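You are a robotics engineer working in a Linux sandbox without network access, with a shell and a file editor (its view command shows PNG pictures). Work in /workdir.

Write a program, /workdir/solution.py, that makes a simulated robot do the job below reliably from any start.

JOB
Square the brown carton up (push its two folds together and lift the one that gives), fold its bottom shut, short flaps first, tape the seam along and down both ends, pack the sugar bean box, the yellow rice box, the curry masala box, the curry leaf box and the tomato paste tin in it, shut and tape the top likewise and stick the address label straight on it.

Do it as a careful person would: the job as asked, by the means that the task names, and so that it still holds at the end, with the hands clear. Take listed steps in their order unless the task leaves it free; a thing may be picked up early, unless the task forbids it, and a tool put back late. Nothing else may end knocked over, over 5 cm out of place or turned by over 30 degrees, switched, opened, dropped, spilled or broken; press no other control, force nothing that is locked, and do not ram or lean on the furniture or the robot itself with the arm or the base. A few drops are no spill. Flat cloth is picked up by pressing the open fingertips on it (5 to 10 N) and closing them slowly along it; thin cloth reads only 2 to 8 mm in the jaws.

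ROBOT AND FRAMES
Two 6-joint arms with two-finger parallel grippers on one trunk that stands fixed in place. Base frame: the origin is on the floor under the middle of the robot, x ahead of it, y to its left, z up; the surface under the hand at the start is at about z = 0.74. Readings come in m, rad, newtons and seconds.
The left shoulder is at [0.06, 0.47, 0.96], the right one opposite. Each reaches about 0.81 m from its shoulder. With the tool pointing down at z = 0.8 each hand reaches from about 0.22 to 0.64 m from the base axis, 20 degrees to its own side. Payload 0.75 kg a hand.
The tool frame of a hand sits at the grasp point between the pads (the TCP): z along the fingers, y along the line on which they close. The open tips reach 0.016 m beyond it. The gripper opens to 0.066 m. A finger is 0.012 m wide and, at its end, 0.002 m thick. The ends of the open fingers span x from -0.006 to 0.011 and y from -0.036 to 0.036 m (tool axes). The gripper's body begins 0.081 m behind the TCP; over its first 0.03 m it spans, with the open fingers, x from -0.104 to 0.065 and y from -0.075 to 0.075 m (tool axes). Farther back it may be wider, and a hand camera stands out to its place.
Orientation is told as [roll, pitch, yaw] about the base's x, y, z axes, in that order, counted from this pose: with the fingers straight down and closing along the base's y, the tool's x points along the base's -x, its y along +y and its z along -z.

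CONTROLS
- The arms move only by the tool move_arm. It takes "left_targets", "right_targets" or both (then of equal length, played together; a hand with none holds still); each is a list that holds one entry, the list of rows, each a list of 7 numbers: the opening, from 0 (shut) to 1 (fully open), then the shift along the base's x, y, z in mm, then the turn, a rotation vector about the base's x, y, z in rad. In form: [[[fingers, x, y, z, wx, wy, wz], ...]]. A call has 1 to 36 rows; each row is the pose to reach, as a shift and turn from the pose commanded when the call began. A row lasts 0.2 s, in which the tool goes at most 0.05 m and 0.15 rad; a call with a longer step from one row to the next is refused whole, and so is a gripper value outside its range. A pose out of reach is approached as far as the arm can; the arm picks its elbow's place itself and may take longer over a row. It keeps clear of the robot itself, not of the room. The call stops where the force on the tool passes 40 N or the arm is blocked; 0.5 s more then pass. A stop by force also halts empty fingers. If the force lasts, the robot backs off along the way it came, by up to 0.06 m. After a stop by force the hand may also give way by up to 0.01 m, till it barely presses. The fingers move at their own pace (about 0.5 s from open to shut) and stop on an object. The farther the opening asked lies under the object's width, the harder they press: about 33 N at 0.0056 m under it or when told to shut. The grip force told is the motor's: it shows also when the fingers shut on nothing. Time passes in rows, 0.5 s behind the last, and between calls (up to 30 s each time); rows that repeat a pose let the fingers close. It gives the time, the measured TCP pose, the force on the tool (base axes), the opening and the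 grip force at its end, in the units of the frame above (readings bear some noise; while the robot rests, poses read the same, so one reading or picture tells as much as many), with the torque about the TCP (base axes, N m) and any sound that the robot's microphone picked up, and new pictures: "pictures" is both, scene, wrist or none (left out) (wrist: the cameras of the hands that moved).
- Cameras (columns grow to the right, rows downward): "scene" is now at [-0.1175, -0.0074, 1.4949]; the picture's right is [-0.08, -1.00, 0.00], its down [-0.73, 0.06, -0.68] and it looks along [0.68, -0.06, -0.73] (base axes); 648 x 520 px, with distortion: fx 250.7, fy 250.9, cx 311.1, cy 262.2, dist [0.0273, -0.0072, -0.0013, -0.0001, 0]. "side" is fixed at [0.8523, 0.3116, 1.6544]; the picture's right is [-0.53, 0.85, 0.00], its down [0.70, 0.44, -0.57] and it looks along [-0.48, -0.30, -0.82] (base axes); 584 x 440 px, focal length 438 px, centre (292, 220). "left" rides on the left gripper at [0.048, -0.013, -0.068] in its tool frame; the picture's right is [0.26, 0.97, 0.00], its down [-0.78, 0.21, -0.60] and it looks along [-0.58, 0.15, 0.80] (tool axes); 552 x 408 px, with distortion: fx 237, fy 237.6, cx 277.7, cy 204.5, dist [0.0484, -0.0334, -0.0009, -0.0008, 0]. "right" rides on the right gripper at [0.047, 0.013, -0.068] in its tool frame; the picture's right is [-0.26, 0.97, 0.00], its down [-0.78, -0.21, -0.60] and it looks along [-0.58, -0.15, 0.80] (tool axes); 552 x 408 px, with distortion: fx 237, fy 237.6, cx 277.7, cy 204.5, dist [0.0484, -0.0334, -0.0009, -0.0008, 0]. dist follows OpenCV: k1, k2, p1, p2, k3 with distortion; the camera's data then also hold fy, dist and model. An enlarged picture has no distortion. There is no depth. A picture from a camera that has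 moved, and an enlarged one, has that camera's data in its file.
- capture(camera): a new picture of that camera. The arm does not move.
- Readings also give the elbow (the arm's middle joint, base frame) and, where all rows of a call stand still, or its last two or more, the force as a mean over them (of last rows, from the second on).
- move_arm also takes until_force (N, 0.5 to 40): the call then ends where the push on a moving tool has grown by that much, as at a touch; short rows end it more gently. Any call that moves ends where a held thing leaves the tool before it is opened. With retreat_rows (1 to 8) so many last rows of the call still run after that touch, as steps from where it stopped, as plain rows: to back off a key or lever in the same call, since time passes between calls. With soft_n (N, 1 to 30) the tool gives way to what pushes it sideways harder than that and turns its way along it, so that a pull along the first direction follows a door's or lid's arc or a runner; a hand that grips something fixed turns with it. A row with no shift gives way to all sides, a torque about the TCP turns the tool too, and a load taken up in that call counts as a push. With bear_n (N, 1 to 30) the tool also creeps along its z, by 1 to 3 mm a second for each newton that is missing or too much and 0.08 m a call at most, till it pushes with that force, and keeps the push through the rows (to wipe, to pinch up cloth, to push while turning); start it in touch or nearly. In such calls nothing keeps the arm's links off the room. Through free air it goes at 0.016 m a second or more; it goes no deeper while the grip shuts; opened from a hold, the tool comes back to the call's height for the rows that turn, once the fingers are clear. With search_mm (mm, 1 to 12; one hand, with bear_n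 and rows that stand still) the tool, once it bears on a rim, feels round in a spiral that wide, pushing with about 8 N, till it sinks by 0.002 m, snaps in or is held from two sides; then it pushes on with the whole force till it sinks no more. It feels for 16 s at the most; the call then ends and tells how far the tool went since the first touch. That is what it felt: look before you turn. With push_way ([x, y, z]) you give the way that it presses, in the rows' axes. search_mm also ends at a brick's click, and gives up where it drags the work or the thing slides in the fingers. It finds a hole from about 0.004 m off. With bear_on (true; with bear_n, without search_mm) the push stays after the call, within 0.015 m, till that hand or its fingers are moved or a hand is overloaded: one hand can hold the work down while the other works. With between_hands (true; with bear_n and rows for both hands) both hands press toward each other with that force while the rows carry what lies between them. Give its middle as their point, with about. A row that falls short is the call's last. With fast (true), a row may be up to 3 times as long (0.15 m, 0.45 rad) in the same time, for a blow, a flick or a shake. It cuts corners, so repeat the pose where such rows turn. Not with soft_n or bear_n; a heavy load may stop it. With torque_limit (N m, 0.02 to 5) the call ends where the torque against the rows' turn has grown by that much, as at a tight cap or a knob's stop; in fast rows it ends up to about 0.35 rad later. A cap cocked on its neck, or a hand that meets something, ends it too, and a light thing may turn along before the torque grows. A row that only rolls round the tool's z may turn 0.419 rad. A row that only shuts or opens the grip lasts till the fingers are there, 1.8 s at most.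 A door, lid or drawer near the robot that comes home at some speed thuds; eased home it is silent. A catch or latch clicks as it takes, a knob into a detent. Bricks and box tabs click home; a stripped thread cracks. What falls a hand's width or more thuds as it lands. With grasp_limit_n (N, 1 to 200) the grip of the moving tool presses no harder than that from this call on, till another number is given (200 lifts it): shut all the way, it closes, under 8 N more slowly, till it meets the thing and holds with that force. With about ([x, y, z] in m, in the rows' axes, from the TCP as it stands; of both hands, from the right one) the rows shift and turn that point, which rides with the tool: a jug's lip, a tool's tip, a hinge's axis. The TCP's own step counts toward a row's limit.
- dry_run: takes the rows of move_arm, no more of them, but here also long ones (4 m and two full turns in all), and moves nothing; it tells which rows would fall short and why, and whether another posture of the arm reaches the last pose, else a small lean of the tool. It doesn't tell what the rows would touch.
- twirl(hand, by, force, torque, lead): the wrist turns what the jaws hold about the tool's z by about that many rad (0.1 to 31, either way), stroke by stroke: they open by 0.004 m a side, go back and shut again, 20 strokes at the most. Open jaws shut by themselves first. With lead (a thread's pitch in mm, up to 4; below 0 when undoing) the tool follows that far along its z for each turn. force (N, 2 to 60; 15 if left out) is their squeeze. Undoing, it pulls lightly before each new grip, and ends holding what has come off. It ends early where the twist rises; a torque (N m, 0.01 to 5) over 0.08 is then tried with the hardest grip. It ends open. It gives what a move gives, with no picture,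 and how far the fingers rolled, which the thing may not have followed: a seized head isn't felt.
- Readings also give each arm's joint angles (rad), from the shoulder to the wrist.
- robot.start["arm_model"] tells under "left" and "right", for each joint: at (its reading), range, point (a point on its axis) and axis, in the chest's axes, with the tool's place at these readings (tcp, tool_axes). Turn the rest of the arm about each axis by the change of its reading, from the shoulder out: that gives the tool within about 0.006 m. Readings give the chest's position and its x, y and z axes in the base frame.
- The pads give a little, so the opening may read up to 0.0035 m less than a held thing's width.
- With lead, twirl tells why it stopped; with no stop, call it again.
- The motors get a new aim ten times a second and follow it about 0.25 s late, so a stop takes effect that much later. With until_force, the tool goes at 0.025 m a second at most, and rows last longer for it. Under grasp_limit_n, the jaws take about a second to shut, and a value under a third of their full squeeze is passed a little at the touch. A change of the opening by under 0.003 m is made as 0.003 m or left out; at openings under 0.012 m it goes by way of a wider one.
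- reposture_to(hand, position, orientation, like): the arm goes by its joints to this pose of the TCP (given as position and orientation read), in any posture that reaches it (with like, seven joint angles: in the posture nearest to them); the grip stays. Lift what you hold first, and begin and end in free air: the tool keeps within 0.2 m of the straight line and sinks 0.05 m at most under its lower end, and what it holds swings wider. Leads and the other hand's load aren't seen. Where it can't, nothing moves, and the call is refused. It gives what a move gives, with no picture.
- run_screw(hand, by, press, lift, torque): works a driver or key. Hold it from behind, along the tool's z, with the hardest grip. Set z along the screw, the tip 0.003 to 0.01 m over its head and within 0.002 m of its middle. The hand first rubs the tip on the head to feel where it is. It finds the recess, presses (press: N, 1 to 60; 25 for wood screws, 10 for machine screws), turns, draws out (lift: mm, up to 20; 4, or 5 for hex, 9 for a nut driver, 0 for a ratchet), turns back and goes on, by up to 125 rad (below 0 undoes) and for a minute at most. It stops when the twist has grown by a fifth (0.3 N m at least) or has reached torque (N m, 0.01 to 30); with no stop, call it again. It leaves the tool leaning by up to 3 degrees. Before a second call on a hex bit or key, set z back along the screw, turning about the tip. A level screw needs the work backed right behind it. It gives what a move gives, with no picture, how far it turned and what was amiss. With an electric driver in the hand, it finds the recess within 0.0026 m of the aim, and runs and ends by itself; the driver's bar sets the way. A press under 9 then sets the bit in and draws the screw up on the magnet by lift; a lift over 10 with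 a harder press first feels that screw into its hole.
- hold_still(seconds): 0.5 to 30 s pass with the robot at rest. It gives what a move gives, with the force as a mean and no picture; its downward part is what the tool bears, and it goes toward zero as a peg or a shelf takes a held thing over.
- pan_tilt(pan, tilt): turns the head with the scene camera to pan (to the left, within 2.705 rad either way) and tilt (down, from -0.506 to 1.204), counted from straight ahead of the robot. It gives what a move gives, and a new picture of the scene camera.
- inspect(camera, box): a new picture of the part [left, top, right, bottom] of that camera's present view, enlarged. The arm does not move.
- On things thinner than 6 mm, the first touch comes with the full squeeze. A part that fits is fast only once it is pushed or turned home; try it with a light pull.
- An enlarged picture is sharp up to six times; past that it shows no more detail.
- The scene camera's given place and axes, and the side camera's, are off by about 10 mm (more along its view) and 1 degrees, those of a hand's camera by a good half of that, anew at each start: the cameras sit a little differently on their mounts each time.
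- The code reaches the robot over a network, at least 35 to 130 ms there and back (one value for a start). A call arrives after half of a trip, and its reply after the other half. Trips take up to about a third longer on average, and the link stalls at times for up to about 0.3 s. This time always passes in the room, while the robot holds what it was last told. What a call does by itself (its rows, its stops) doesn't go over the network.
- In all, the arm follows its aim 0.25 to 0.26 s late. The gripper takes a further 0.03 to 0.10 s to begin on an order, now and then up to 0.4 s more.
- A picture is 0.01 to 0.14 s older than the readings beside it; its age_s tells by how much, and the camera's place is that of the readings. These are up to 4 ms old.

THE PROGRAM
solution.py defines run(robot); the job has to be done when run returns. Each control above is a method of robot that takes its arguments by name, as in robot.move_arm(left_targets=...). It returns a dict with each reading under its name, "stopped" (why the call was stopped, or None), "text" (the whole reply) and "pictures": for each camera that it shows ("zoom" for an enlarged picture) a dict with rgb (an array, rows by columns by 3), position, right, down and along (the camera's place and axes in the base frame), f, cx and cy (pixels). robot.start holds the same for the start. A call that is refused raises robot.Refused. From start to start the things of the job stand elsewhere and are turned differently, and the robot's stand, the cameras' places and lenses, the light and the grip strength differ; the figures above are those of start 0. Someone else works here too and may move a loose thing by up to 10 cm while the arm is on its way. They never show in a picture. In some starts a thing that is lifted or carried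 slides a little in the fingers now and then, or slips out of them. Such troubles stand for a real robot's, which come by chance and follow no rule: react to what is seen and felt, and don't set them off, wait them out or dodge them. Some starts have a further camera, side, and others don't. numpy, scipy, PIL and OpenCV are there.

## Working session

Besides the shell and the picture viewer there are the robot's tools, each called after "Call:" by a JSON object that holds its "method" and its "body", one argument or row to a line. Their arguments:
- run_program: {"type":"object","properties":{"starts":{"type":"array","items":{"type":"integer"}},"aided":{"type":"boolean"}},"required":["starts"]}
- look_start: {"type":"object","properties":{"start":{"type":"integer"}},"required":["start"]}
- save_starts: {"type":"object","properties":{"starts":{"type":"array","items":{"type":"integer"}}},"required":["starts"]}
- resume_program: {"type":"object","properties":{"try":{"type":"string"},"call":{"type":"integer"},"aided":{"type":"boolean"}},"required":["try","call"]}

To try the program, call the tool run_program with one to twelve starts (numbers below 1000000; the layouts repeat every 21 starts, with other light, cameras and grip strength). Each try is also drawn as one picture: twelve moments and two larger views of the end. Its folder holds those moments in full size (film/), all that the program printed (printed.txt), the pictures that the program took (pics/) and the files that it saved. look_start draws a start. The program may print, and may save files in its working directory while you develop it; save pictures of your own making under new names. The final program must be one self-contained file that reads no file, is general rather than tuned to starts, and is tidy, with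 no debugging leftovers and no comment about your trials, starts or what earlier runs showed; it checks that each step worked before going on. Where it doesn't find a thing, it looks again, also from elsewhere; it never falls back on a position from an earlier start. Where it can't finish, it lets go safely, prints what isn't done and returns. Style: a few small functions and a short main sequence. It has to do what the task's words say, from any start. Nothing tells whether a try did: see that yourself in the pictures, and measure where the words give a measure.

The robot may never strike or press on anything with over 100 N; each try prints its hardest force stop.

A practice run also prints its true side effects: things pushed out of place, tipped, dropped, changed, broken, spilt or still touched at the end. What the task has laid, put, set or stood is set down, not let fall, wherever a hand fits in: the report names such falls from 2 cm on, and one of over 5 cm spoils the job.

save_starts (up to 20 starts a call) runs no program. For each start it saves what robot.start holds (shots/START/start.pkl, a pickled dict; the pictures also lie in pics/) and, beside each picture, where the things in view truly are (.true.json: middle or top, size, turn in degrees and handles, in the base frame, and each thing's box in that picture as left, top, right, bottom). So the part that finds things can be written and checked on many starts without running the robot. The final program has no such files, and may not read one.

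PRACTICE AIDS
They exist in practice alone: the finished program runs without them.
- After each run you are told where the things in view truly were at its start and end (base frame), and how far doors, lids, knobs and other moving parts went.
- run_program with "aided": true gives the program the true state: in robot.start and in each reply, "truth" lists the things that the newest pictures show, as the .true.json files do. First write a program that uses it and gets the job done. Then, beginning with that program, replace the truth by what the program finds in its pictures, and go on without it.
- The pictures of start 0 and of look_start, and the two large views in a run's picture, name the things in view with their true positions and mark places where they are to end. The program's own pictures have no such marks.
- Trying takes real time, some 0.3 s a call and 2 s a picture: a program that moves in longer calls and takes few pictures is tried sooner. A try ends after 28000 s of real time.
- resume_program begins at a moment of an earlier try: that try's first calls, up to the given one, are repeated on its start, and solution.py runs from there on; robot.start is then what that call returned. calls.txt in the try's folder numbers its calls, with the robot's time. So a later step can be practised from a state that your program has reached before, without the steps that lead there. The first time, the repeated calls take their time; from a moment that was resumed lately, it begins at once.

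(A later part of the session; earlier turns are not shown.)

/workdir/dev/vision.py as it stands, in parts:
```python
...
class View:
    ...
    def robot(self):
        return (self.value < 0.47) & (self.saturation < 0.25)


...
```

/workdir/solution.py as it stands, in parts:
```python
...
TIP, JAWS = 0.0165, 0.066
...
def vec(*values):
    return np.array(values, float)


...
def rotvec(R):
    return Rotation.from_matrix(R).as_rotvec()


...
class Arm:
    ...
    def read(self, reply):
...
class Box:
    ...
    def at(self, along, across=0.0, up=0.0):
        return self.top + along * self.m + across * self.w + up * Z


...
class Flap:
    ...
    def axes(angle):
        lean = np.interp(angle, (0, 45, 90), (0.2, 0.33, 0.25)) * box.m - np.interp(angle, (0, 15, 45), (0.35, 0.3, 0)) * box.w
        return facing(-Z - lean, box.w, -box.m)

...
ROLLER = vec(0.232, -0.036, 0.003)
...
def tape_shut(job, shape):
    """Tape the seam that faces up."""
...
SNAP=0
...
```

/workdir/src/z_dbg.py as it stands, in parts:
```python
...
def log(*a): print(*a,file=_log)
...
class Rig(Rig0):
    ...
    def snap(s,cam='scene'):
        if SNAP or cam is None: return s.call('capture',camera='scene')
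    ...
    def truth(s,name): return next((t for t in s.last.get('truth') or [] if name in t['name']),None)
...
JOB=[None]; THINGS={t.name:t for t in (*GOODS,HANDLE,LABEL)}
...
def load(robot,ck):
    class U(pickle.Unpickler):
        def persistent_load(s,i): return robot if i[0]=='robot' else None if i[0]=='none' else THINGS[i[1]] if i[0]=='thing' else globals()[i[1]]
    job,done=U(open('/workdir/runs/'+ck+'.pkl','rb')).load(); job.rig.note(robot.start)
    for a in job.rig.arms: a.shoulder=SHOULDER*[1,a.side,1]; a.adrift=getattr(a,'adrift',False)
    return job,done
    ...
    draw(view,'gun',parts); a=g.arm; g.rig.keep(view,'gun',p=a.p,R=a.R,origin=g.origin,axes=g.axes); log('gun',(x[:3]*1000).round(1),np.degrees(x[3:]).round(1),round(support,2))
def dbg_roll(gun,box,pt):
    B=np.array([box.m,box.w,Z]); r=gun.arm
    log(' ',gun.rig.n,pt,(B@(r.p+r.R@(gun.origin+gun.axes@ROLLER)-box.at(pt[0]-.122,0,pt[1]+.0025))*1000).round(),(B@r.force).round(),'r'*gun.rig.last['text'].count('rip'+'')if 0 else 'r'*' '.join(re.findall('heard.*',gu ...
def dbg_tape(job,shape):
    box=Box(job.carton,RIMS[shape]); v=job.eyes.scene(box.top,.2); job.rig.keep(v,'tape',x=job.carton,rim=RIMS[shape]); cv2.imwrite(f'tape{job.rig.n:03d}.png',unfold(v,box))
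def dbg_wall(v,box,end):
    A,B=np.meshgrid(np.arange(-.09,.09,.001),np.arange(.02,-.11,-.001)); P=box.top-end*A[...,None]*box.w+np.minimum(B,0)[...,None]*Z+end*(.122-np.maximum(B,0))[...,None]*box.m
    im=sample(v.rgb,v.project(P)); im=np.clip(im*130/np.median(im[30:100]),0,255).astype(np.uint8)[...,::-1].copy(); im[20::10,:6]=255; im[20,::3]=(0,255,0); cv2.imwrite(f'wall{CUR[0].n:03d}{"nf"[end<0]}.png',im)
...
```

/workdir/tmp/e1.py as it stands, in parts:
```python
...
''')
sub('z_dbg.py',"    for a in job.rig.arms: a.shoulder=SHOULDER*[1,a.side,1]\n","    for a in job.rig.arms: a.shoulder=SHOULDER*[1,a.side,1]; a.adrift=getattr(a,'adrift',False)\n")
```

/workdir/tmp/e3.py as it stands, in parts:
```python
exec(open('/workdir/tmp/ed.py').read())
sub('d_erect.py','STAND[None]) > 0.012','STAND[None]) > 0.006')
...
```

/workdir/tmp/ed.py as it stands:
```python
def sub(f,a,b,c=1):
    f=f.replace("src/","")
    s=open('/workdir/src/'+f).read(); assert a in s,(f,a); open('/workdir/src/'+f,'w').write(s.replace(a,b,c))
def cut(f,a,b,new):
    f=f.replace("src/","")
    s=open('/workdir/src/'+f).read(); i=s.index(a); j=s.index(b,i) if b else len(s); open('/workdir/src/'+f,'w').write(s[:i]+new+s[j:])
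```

```bash
cd /workdir; sed -n '/shutting the top/,$p' runs/082_start48/log.txt | grep -v "^tape" | cut -c1-170 | head -60; echo; sed -n '/folding the short/,/ 172 /p' runs/082_start48/log.txt | grep -i "gun\|TROUBLE\|STOP\|text" | cut -c1-170; sed -n '/ 25[0-9] (0.31/,$p' runs/082_start59/log.txt | cut -c1-170 | head -24
```

```text
checkpoint 385 shutting the top 703 cpu 23
gun lies [ 0.4333 -0.5073  0.565 ] 1 home [ 0.4369 -0.5101  0.6156]
gun at hand [ 0.4333 -0.5073  0.565 ] [ 0.4338 -0.5074  0.5652] 0.93
[391] gun [[0.495, -0.448, 0.769], 33.0, 0]
[395] pinch r p[ 0.472 -0.486  0.766] dp[5 0 3] dR[-0.5 -1.   0.9] f[ 2 -1  0] w0.0217 q[-0.3  0.5  2.3 -1.2 -0.6 -2.7]
[396]  STOP stopped in row 5 (right hand): the held thing left the tool; the commanded pose is now the measured one
[396] TROUBLE stopped in row 5 (right hand): the held thing left the tool; the commanded pose is now the measured one take:1453 shift:374
[396]  l p[ 0.31 -0.01  0.86] dp[ 2 -6 16] dR[-1.4 -1.1 -0.4] f[-3  3  7] w0.0661 q[ 1.2  0.6  1.4 -0.3  0.9 -2.2]
[396]  r p[ 0.468 -0.485  0.818] dp[0 0 0] dR[0. 0. 0.] f[0 1 1] w0.0 q[-0.3  0.3  2.3 -1.5 -0.6 -2.4]
[397]  fbf=90 ftf=89 kbf=90 ktf=90 kw=92 rtf=90 rw=88 ([0.356, -0.118, 0.792], 158.0, 90)
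gun lies [ 0.4283 -0.5093  0.5602] 1 home [ 0.4369 -0.5101  0.6156]
gun at hand [ 0.4283 -0.5093  0.5602] [ 0.4287 -0.5093  0.5601] 0.96
[409] gun [[0.491, -0.45, 0.769], 32.0, 0]
[413] pinch r p[ 0.466 -0.489  0.767] dp[ 4 -1  4] dR[-0.7 -0.4  0. ] f[-1  0  0] w0.0217 q[-0.3  0.5  2.3 -1.2 -0.6 -2.7]
gun [-3.   0.1  2.9] [0.2 4.2 0.1] 0.43
gun [-0.9  0.3  1.6] [ 0.1 -1.4 -0.1] 0.77
  422 (-0.016, -0.04, 3) [ 1.  1. -1.] [-8.  8. -4.] 
  423 (0.016, -0.04, 3) [-20.  -4.   1.] [-12.   8.  -4.] r
  424 (0.016, -0.04, 3) [-18.  -4.   2.] [-11.   8.  -3.] 
  425 (0.016, -0.012, 3) [-16.  -5.   2.] [-6.  2. -9.] r
  426 (0.011, 0.001, 5) [-8. -2.  3.] [-4.  2. -9.] 
  427 (0.013, 0.007, 8) [-6.  0.  4.] [-8.  9. -1.] 
  428 (0.013, 0.012, 8) [1. 3. 4.] [-1.  1. -8.] 
  429 (0.02, -0.011, 10) [-5.  9. 20.] [-5.  6.  5.] 
  430 (0.08, -0.011, 10) [-4.  9. 20.] [-4.  7.  3.] 
  434 (0.08, -0.011, 10) [-3.  9. 21.] [-3.  4.  0.] 
[435]  text: ['heard: snap']
  435 (0.16, -0.011, 15) [-3. 12. 21.] [-2.  5.  2.] 
  436 (0.24, -0.011, 25) [-8. 10. 20.] [-2. -4.  4.] 
  439 (0.256, -0.002, 25) [3. 2. 3.] [-2. -6. -5.] 
  440 (0.27, -0.004, 30) [3. 2. 5.] [-3. -6. -6.] 
  441 (0.274, -0.008, 45) [2. 2. 4.] [-4. -5. -4.] 
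  442 (0.266, -0.016, 58) [3. 2. 3.] [-4. -6. -3.] 
  443 (0.248, -0.016, 58) [ 6.  1. -1.] [ 6.  7. -7.] 
  444 (0.226, -0.018, 58) [17.  2. -5.] [ 9.  6. -5.] 
  445 (0.226, -0.035, 58) [16.  4. -3.] [ 7. -0. -1.] 
  446 (0.226, -0.058, 57) [17.  5. -2.] [ 7. -1. -1.] 
  447 (0.228, -0.058, 50) [14.  4. -1.] [ 9.  7. -6.] 
  448 (0.231, -0.058, 44) [15.  5.  2.] [ 9.  6. -4.] 
  449 (0.234, -0.058, 38) [15.  7.  3.] [ 8.  6. -4.] 
  450 (0.238, -0.058, 32) [16.  8.  5.] [ 8.  7. -3.] 
  451 (0.29, -0.045, 35) [3. 2. 4.] [-3. -8. -4.] 
  452 (0.31, 0.03, 50) [1. 2. 4.] [-4. -7. -6.] 
[456]  STOP stopped in row 10 (right hand): the held thing left the tool; the commanded pose is now the measured one
[456]  text: ['heard: thud']
[458] TROUBLE the tape tore tape_shut:1601 finish_tape:1560
[458]  l p[0.332 0.42  1.047] dp[ 2  0 -3] dR[0.2 0.6 0.2] f[0 1 1] w0.0661 q[ 0.2 -0.3  1.9 -0.   1.5  0.2]
[458]  r p[ 0.329 -0.419  1.052] dp[-1  1  2] dR[ 0.2 -0.5  0.4] f[-4  0 -2] w0.0199 q[ 0.2 -0.3  1.9  0.   1.5  0.2]
[459]  ftf=52 ltf=94 ([0.357, -0.119, 0.792], 158.0, 90)
see closing [ 0.3855 -0.0375] [157.7  93.8  51.5] 0.94 
[460]  ftf=52 ltf=94 ([0.357, -0.119, 0.792], 158.0, 90)
[467] held fbf=90 ftf=89 kbf=90 ktf=89 kw=92 ltf=94 rbf=90 rtf=90 ([0.357, -0.119, 0.792], 158.0, 90)
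[467]  l p[ 0.403 -0.     0.86 ] dp[-1 -5  2] dR[-1.7 -0.  -0. ] f[ 1 -4  6] w0.0 q[0.7 0.8 1.2 0.8 1.  1.5]
[467]  r p[ 0.37  -0.079  0.862] dp[2 1 4] dR[ 0.5 -0.2 -0.1] f[0 3 6] w0.0 q[0.8 0.4 2.  0.9 0.3 1.9]
see closing [ 0.3855 -0.0374] [157.9  92.2  52.3] 0.94 
[472]  ftf=54 ltf=94 ([0.357, -0.119, 0.792], 158.0, 90)
[476] hold l p[ 0.31  -0.009  0.86 ] dp[ 3 -4 16] dR[-1.2 -0.8  0.3] f[-4  3 22] w0.0658 q[ 1.2  0.6  1.4 -0.3  0.9 -2.2]
gun lies [ 0.6797 -0.265  -1.4843] -1 home [ 0.4369 -0.5101  0.6156]
[477] TROUBLE the right hand cannot reach [ 0.68 -0.23  0.83] take:1438 bring:1402 turn_over:1395 lead_by_handle:1376 reach:390
[477]  l p[ 0.31  -0.009  0.86 ] dp[ 3 -4 16] dR[-1.2 -0.8  0.3] f[-4  3 22] w0.0658 q[ 1.2  0.6  1.4 -0.3  0.9 -2.2]

gun lies [ 0.4369 -0.5101  0.6152] 1 home [ 0.4369 -0.5101  0.6156]
gun at hand [ 0.4369 -0.5101  0.6152] [ 0.4371 -0.5101  0.6156] 0.96
[159] gun [[0.496, -0.447, 0.769], 36.0, 0]
gun [0.1 0.5 2.5] [-0.1 -2.1 -0. ] 0.41
gun [1.4 0.4 0.7] [ 0.1  0.9 -0. ] 0.78
```

```bash
cd /workdir; cat > tmp/e.py <<'EOF'
exec(open('/workdir/tmp/ed.py').read())
cut('z_dbg.py',"def dbg_roll","def dbg_tape",'''def dbg_roll(gun,box,pt):
    B=np.array([box.m,box.w,Z]); r=gun.arm; rig=gun.rig; rips='r'*' '.join(re.findall('heard.*',rig.last['text'])).count('rip'); more=[np.degrees(B@rotvec(r.R@r.aim_R.T)).round(1)]
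    if SNAP>1:
        rig.snap(); t=rig.truth('gun'); A=r.R@gun.axes
        if t: more+=[t['tilt'],round(float(np.degrees(np.arccos(A[2,2]))),1),(B@(vec(*t['centre'])-r.p-r.R@gun.origin)*1000).round(),t['yaw']]
    log(' ',rig.n,tuple(round(float(a),3) for a in pt),(B@(r.p+r.R@(gun.origin+gun.axes@ROLLER)-box.at(pt[0]-.122,0,pt[1]+.0025))*1000).round(),(B@r.force).round(),rips,*more)
''')
EOF
python3 tmp/e.py; cat x.sh; cat > tmp/x2.py <<'EOF'
def run(robot):
    t=robot.start['t']
    ck,shape=('082_start58/ck219',upturned) if t<600 else ('082_start48/ck385',closing)
    job,_=load(robot,ck); JOB[0]=job
    if t<600:
        job.carton=vec(.306,.006,np.radians(174.5))
        for a in job.rig.arms: a.grip=a.width/JAWS
    try: tape_shut(job,shape)
    except Failed as e: log('FAILED',e)
EOF
./x.sh tmp/x2.py; sed -i 's/^SNAP=.*/SNAP=2/' solution.py; tail -12 solution.py | head -4; sed -n '283,287p' runs/082_start58/calls.txt | cut -c1-100
```

```text
#!/bin/bash
# x.sh tmp/exp.py : dev build with an experiment's own run()
cd /workdir; (cat src/[a-z]_*.py; echo "SNAP=1"; cat $1) > solution.py && python3 -m py_compile solution.py
            save(job,k)
    log('DONE'); return job
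SNAP=2
def run(robot):
283 495.6 s move_arm
284 499.4 s reposture_to
285 499.5 s capture
286 499.7 s inspect
287 502.7 s move_arm
```

Call:
{"method": "resume_program", "body": {
  "try": "082_start58",
  "call": 285,
  "aided": true
}}

```text
start 58: the program ran to its end; ended at 662 s after 109 calls; force stops 0; side effects: none; picture: runs/083_start58/film.png
truly, at the start (base frame, m): brown carton middle [0.426, 0.072, 0.742], turned -91.0 degrees; sugar bean box middle [0.374, 0.28, 0.761], turned -72.0 degrees; brown carton inside top [0.381, 0.072, 0.828], turned -91.0 degrees; yellow rice box middle [0.278, 0.45, 0.761], turned 132.0 degrees; curry masala box middle [0.662, 0.176, 0.755], turned 43.0 degrees; curry leaf box middle [0.512, 0.318, 0.754], turned 59.0 degrees; tomato paste tin middle [0.231, -0.126, 0.759], turned 149.0 degrees; address label middle [0.618, 0.316, 0.815], turned -78.0 degrees; brown carton front bottom flap middle [0.332, 0.073, 0.742], turned to 0.0 degrees (shut 90.0, open 0.0); brown carton left bottom flap middle [0.336, 0.108, 0.749], turned to 0.0 degrees (shut 90.0, open 0.0); brown carton back bottom flap middle [0.33, -0.097, 0.752], turned to 0.0 degrees (shut 90.0, open 0.0); brown carton left wall middle [0.426, 0.107, 0.749], turned to 2.0 degrees (shut 90.0, open 0.0); brown carton back wall middle [0.424, -0.098, 0.752], turned to 178.0 degrees (shut 90.0, open 0.0); brown carton front top flap middle [0.52, 0.07, 0.742], turned to 0.0 degrees (shut 90.0, open 0.0); brown carton left top flap middle [0.516, 0.106, 0.749], turned to 0.0 degrees (shut 90.0, open 0.0); brown carton back top flap middle [0.517, -0.099, 0.752], turned to 0.0 degrees (shut 90.0, open 0.0)
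truly, at the end (base frame, m): brown carton middle [0.298, -0.087, 0.876], turned -6.0 degrees; sugar bean box middle [0.378, 0.337, 0.761], turned -27.0 degrees; brown carton inside top [0.306, -0.001, 0.921], turned -6.0 degrees; yellow rice box middle [0.278, 0.45, 0.761], turned 132.0 degrees; curry masala box middle [0.662, 0.176, 0.755], turned 43.0 degrees; curry leaf box middle [0.512, 0.318, 0.754], turned 59.0 degrees; tomato paste tin middle [0.315, -0.501, 0.759], turned -165.0 degrees; address label middle [0.618, 0.316, 0.815], turned -78.0 degrees; red tape gun middle [0.424, -0.335, 0.769], turned 6.0 degrees; brown carton back wall middle [0.315, 0.085, 0.876], turned to 89.9 degrees (shut 90.0, open 0.0); brown carton back bottom flap middle [0.31, 0.042, 0.927], turned to 90.0 degrees (shut 90.0, open 0.0); brown carton front bottom flap middle [0.302, -0.045, 0.927], turned to 89.9 degrees (shut 90.0, open 0.0); brown carton back top flap middle [0.315, 0.086, 0.783], turned to -0.9 degrees (shut 90.0, open 0.0); label feeder middle [0.643, 0.322, 0.777], turned -78.0 degrees; brown carton front top flap middle [0.298, -0.087, 0.783], turned to 1.2 degrees (shut 90.0, open 0.0); brown carton left bottom flap middle [0.228, 0.007, 0.923], turned to 89.7 degrees (shut 90.0, open 0.0)
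truly, parts that move: brown carton front bottom flap turns from 90 (shut) to 0 (open) degrees: 0 at the start, -1.2 to 90 on the way, 89.9 at the end; brown carton left bottom flap turns from 90 (shut) to 0 (open) degrees: 0 at the start, -2.3 to 140.2 on the way, 89.7 at the end; brown carton back bottom flap turns from 90 (shut) to 0 (open) degrees: 0 at the start, -1.5 to 90.6 on the way, 90 at the end; brown carton left wall turns from 90 (shut) to 0 (open) degrees: 2 at the start, 2 to 135 on the way, 90.1 at the end; brown carton back wall turns from 90 (shut) to 0 (open) degrees: 178 at the start, 45 to 178 on the way, 89.9 at the end; brown carton front top flap turns from 90 (shut) to 0 (open) degrees: 0 at the start, -0.4 to 3.7 on the way, 1.2 at the end; brown carton left top flap turns from 90 (shut) to 0 (open) degrees: 0 at the start, 0 to 0 on the way, -0 at the end; brown carton back top flap turns from 90 (shut) to 0 (open) degrees: 0 at the start, -6.7 to 2.4 on the way, -0.9 at the end
```

Call:
{"method": "resume_program", "body": {
  "try": "082_start48",
  "call": 385,
  "aided": true
}}

```text
start 48: the program ran to its end; ended at 825 s after 97 calls; force stops 0; side effects: none; picture: runs/084_start48/film.png
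truly, at the start (base frame, m): brown carton middle [0.37, -0.054, 0.742], turned -84.0 degrees; sugar bean box middle [0.46, 0.331, 0.761], turned -103.0 degrees; brown carton inside top [0.325, -0.058, 0.828], turned -84.0 degrees; yellow rice box middle [0.296, 0.207, 0.761], turned -29.0 degrees; curry masala box middle [0.44, 0.176, 0.755], turned 24.0 degrees; curry leaf box middle [0.283, 0.305, 0.754], turned -5.0 degrees; tomato paste tin middle [0.26, -0.394, 0.759], turned -61.0 degrees; address label middle [0.645, 0.067, 0.815], turned -51.0 degrees; brown carton left wall middle [0.366, -0.019, 0.749], turned to 2.0 degrees (shut 90.0, open 0.0); brown carton front bottom flap middle [0.276, -0.063, 0.742], turned to 0.0 degrees (shut 90.0, open 0.0); brown carton left bottom flap middle [0.277, -0.028, 0.749], turned to 0.0 degrees (shut 90.0, open 0.0); brown carton back wall middle [0.386, -0.223, 0.752], turned to 178.0 degrees (shut 90.0, open 0.0); brown carton back bottom flap middle [0.293, -0.232, 0.752], turned to 0.0 degrees (shut 90.0, open 0.0); brown carton front top flap middle [0.463, -0.045, 0.742], turned to 0.0 degrees (shut 90.0, open 0.0); brown carton left top flap middle [0.456, -0.01, 0.749], turned to 0.0 degrees (shut 90.0, open 0.0); brown carton back top flap middle [0.479, -0.214, 0.752], turned to 0.0 degrees (shut 90.0, open 0.0)
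truly, at the end (base frame, m): brown carton middle [0.371, -0.124, 0.792], turned 161.0 degrees; sugar bean box middle [0.328, -0.015, 0.768], turned -109.0 degrees; brown carton inside top [0.399, -0.042, 0.748], turned 161.0 degrees; yellow rice box middle [0.401, -0.044, 0.764], turned -108.0 degrees; curry masala box middle [0.319, -0.021, 0.804], turned 77.0 degrees; curry leaf box middle [0.399, -0.014, 0.799], turned -107.0 degrees; tomato paste tin middle [0.376, -0.085, 0.804], turned 12.0 degrees; address label middle [0.645, 0.067, 0.815], turned -51.0 degrees; brown carton front top flap middle [0.383, -0.091, 0.869], turned to 53.4 degrees (shut 90.0, open 0.0); brown carton left top flap middle [0.47, -0.068, 0.836], turned to 94.1 degrees (shut 90.0, open 0.0); red tape gun middle [0.636, -0.264, 0.767], turned -91.0 degrees
truly, parts that move: brown carton left wall turns from 90 (shut) to 0 (open) degrees: 2 at the start, 2 to 135 on the way, 87.7 at the end; brown carton front bottom flap turns from 90 (shut) to 0 (open) degrees: 0 at the start, -0.5 to 90.3 on the way, 90 at the end; brown carton left bottom flap turns from 90 (shut) to 0 (open) degrees: 0 at the start, -2.9 to 147 on the way, 89.7 at the end; brown carton back wall turns from 90 (shut) to 0 (open) degrees: 178 at the start, 45 to 178 on the way, 92.3 at the end; brown carton back bottom flap turns from 90 (shut) to 0 (open) degrees: 0 at the start, -1.5 to 90.4 on the way, 90 at the end; brown carton front top flap turns from 90 (shut) to 0 (open) degrees: 0 at the start, -62.9 to 90.4 on the way, 53.4 at the end; brown carton left top flap turns from 90 (shut) to 0 (open) degrees: 0 at the start, 0 to 155.7 on the way, 94.1 at the end; brown carton back top flap turns from 90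 (shut) to 0 (open) degrees: 0 at the start, -63.2 to 90.3 on the way, 53.1 at the end
```

```bash
cd /workdir; for r in 083_start58 084_start48; do echo == $r; grep -E "^  +[0-9]+ \(|text|^gun \[|FAILED|STOP|TROUBLE" runs/$r/log.txt | cut -c1-150 | sed 's/\.\([] ]\)/\1/g' | tr -s ' ' | head -30; done
```

```text
== 083_start58
gun [ 2.4 0.1 -1.7] [ 0 1.7 -0.1] 0.42
gun [ 2.2 -0 -2.6] [0.3 0.8 0.2] 0.5
 257 (-0.016, -0.04, 3.0) [ 3 -2 -14] [-11 11 0] [ 1 1.3 -0.1] 90 89.0 [-19 -5 -87] -4.0
 259 (0.016, -0.04, 3.0) [-20 -9 -13] [-12 7 -4] r [ 1.1 -1.6 0 ] 91 88.9 [-25 -4 -86] 2.0
 261 (0.016, -0.04, 3.0) [-18 -9 -12] [-14 10 -1] [ 1.2 -1.6 0.1] 91 88.8 [-26 -4 -85] 2.0
 263 (0.016, -0.012, 3.0) [-17 -7 -2] [ 2 -9 -9] r [ 0.5 -2.3 0.4] 92 89.5 [-27 -3 -85] 9.0
 265 (0.011, 0.001, 5.0) [-10 -4 -1] [ 5 -8 -8] [ 0.4 -1.2 0.1] 92 89.6 [-29 -4 -85] 8.0
 267 (0.013, 0.007, 8.0) [-14 -6 -12] [-13 10 1] [ 1.4 -0.8 0.3] 91 88.6 [-33 -5 -84] 1.0
 269 (0.013, 0.012, 8.0) [-12 -6 -12] [-1 -4 -7] [ 1.5 -0.9 0 ] 91 88.5 [-32 -5 -83] 0.0
 271 (0.013, 0.017, 8.0) [-2 -1 -6] [ 4 -6 -8] [0.6 0.1 0.2] 92 89.4 [-30 -4 -84] 6.0
 273 (0.02, -0.011, 10.0) [-6 5 20] [-5 5 11] [-2 -1.6 0.2] 94 92.0 [-35 1 -83] 12.0
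 275 (0.08, -0.011, 10.0) [-8 6 20] [-6 7 10] [-2 -1.7 0.3] 94 92.0 [-34 1 -82] 12.0
 280 (0.08, -0.011, 10.0) [-6 6 20] [-5 4 8] [-2.1 -1.5 0.2] 94 92.1 [-35 1 -82] 12.0
[281] text: ['heard: snap']
 282 (0.16, -0.011, 15.0) [-8 7 19] [-3 6 9] [-2.1 -1.7 0.5] 94 92.1 [-43 2 -78] 7.0
 284 (0.24, -0.011, 25.0) [-12 5 17] [-2 0 7] [-1.3 -2.5 1 ] 93 91.3 [-56 2 -68] 2.0
 288 (0.256, -0.002, 25.0) [-1 1 1] [-1 -7 -7] [-0.1 0.1 -0.6] 90 90.1 [-53 -2 -70] -5.0
 290 (0.27, -0.004, 30.0) [ 1 -1 -1] [-2 -0 -2] [ 0.1 0.4 -0.8] 90 89.9 [-58 -2 -66] -6.0
 292 (0.274, -0.008, 45.0) [ 1 -1 -2] [-1 -1 -2] [-0.2 0.6 -1 ] 90 90.2 [-72 -2 -47] -6.0
 294 (0.266, -0.016, 58.0) [ 1 -2 -2] [-0 -1 -2] [-0.2 0.5 -0.9] 90 90.2 [-83 -2 -29] -6.0
 296 (0.248, -0.016, 58.0) [ 6 0 -10] [ 6 7 -5] [ 0.2 0.8 -0.1] 90 89.8 [-82 -1 -30] -6.0
 298 (0.226, -0.018, 58.0) [ 17 2 -14] [10 7 -4] [-0.8 2.1 -0 ] 91 90.8 [-81 -0 -36] -5.0
 300 (0.226, -0.035, 58.0) [16 3 -7] [ 7 -1 -1] [-1.4 2.1 0 ] 92 91.4 [-81 -1 -37] -5.0
 302 (0.226, -0.058, 57.0) [15 3 -5] [ 6 -0 -2] [-1.3 1.9 0.1] 91 91.3 [-80 -0 -38] -4.0
 304 (0.228, -0.058, 50.0) [12 3 -8] [ 6 1 -8] [-0.8 1.1 0.1] 91 90.8 [-75 -1 -46] -5.0
 306 (0.231, -0.058, 44.0) [14 5 -5] [ 7 1 -6] [-0.7 1.1 0.1] 91 90.7 [-70 -1 -54] -5.0
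 308 (0.234, -0.058, 38.0) [16 7 -3] [ 7 1 -4] [-1.2 1.6 0.2] 91 91.2 [-63 -1 -63] -5.0
 310 (0.238, -0.058, 32.0) [17 8 -1] [ 8 1 -2] [-1.2 1.9 0.3] 91 91.2 [-56 -1 -69] -4.0
 312 (0.29, -0.045, 35.0) [ 1 0 -0] [-3 -6 -5] [-0.1 0.4 -0.8] 90 90.1 [-61 -3 -64] -7.0
 314 (0.31, 0.03, 50.0) [ 2 -1 -1] [-4 -6 -6] [-0.2 0.6 -0.5] 90 90.2 [-77 -2 -46] -6.0
== 084_start48
[396] STOP stopped in row 5 (right hand): the held thing left the tool; the commanded pose is now the measured one
[396] TROUBLE stopped in row 5 (right hand): the held thing left the tool; the commanded pose is now the measured one take:1455 shift:374
gun [-4.8 -0 2.8] [0.1 4.3 0.1] 0.42
gun [-0.6 0.3 1.3] [ 0.1 -1.5 -0.1] 0.7
 423 (-0.016, -0.04, 3.0) [-0 -0 -0] [-8 8 -4] [-0.1 0 -0 ] 91 90.1 [-19 -1 -84] -9.0
 425 (0.016, -0.04, 3.0) [-21 -4 1] [-12 7 -4] r [-0.1 -2.7 0.3] 91 90.1 [-25 -0 -84] -12.0
 427 (0.016, -0.012, 3.0) [-20 -7 2] [-6 1 -9] r [ 0.2 -2.7 0.6] 91 89.8 [-25 -0 -83] -12.0
 429 (0.011, 0.001, 5.0) [-11 -4 3] [-4 2 -8] [ 0.1 -1.4 0.4] 91 89.9 [-25 -0 -83] -12.0
 431 (0.013, 0.007, 8.0) [-12 -3 4] [-8 7 -2] [-0.3 -1.7 0.4] 92 90.3 [-30 0 -81] -13.0
 433 (0.013, 0.012, 8.0) [-1 1 6] [-2 4 -5] [-0.3 -0.5 -0 ] 91 90.3 [-28 1 -83] -12.0
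 435 (0.02, -0.011, 10.0) [-5 7 19] [-5 8 3] [-1.9 -1.5 0.2] 93 91.9 [-32 3 -82] -8.0
 437 (0.08, -0.011, 10.0) [-5 9 20] [-4 8 4] [-2.5 -1.4 -0.3] 94 92.5 [-32 3 -82] -4.0
 442 (0.08, -0.011, 10.0) [-5 8 20] [-3 5 2] [-2.5 -1.4 -0.2] 94 92.5 [-32 3 -82] -3.0
[443] text: ['heard: snap']
 444 (0.16, -0.011, 15.0) [-6 11 21] [-2 6 3] [-2.8 -1.1 0.2] 95 92.8 [-38 5 -80] -4.0
 446 (0.24, -0.011, 25.0) [-8 9 20] [-3 -5 2] [-1.6 -1.5 0.8] 93 91.6 [-52 3 -73] -13.0
 450 (0.256, -0.002, 25.0) [1 1 6] [-1 -7 -6] [-0.6 0.1 -0.6] 92 90.6 [-48 1 -74] -17.0
 452 (0.27, -0.004, 30.0) [2 3 6] [-3 -6 -5] [-0.9 0.5 -0.7] 92 90.9 [-55 1 -71] -17.0
 454 (0.274, -0.008, 45.0) [2 4 5] [-4 -6 -4] [-1.3 0.6 -0.5] 92 91.3 [-70 2 -53] -18.0
 456 (0.266, -0.016, 58.0) [3 3 3] [-4 -5 -4] [-1.2 0.5 -0.5] 92 91.2 [-79 1 -36] -19.0
 458 (0.248, -0.016, 58.0) [ 5 4 -2] [ 7 8 -6] [-0.8 0.8 0.1] 91 90.8 [-80 2 -37] -18.0
 460 (0.226, -0.018, 58.0) [16 5 -2] [10 6 -6] r [-1.5 2 0.6] 92 91.5 [-78 2 -42] -18.0
 462 (0.226, -0.035, 58.0) [14 4 -1] [ 6 0 -1] r [-1.7 1.8 0.6] 92 91.7 [-79 2 -43] -18.0
[463] text: ['heard: snap, rip']
 464 (0.226, -0.058, 57.0) [15 4 -1] [ 6 -0 -0] r [-1.6 1.6 0.5] 92 91.6 [-79 1 -43] -18.0
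 466 (0.228, -0.058, 50.0) [14 4 1] [ 9 7 -7] [-1.2 0.9 1 ] 91 91.2 [-73 1 -52] -20.0
 468 (0.231, -0.058, 44.0) [20 6 2] [10 7 -6] [-1.3 1.1 1.5] 91 91.3 [-68 -0 -60] -22.0
 470 (0.234, -0.058, 38.0) [27 8 3] [13 8 -5] [-1.7 2.2 1.2] 91 91.7 [-60 -0 -68] -22.0
 472 (0.238, -0.058, 32.0) [31 9 4] [14 8 -4] [-2.1 2.8 1 ] 91 92.1 [-53 -0 -74] -23.0
 474 (0.29, -0.045, 35.0) [3 3 4] [-2 -6 -4] [-0.7 0.5 -0.7] 91 90.7 [-61 0 -69] -19.0
```

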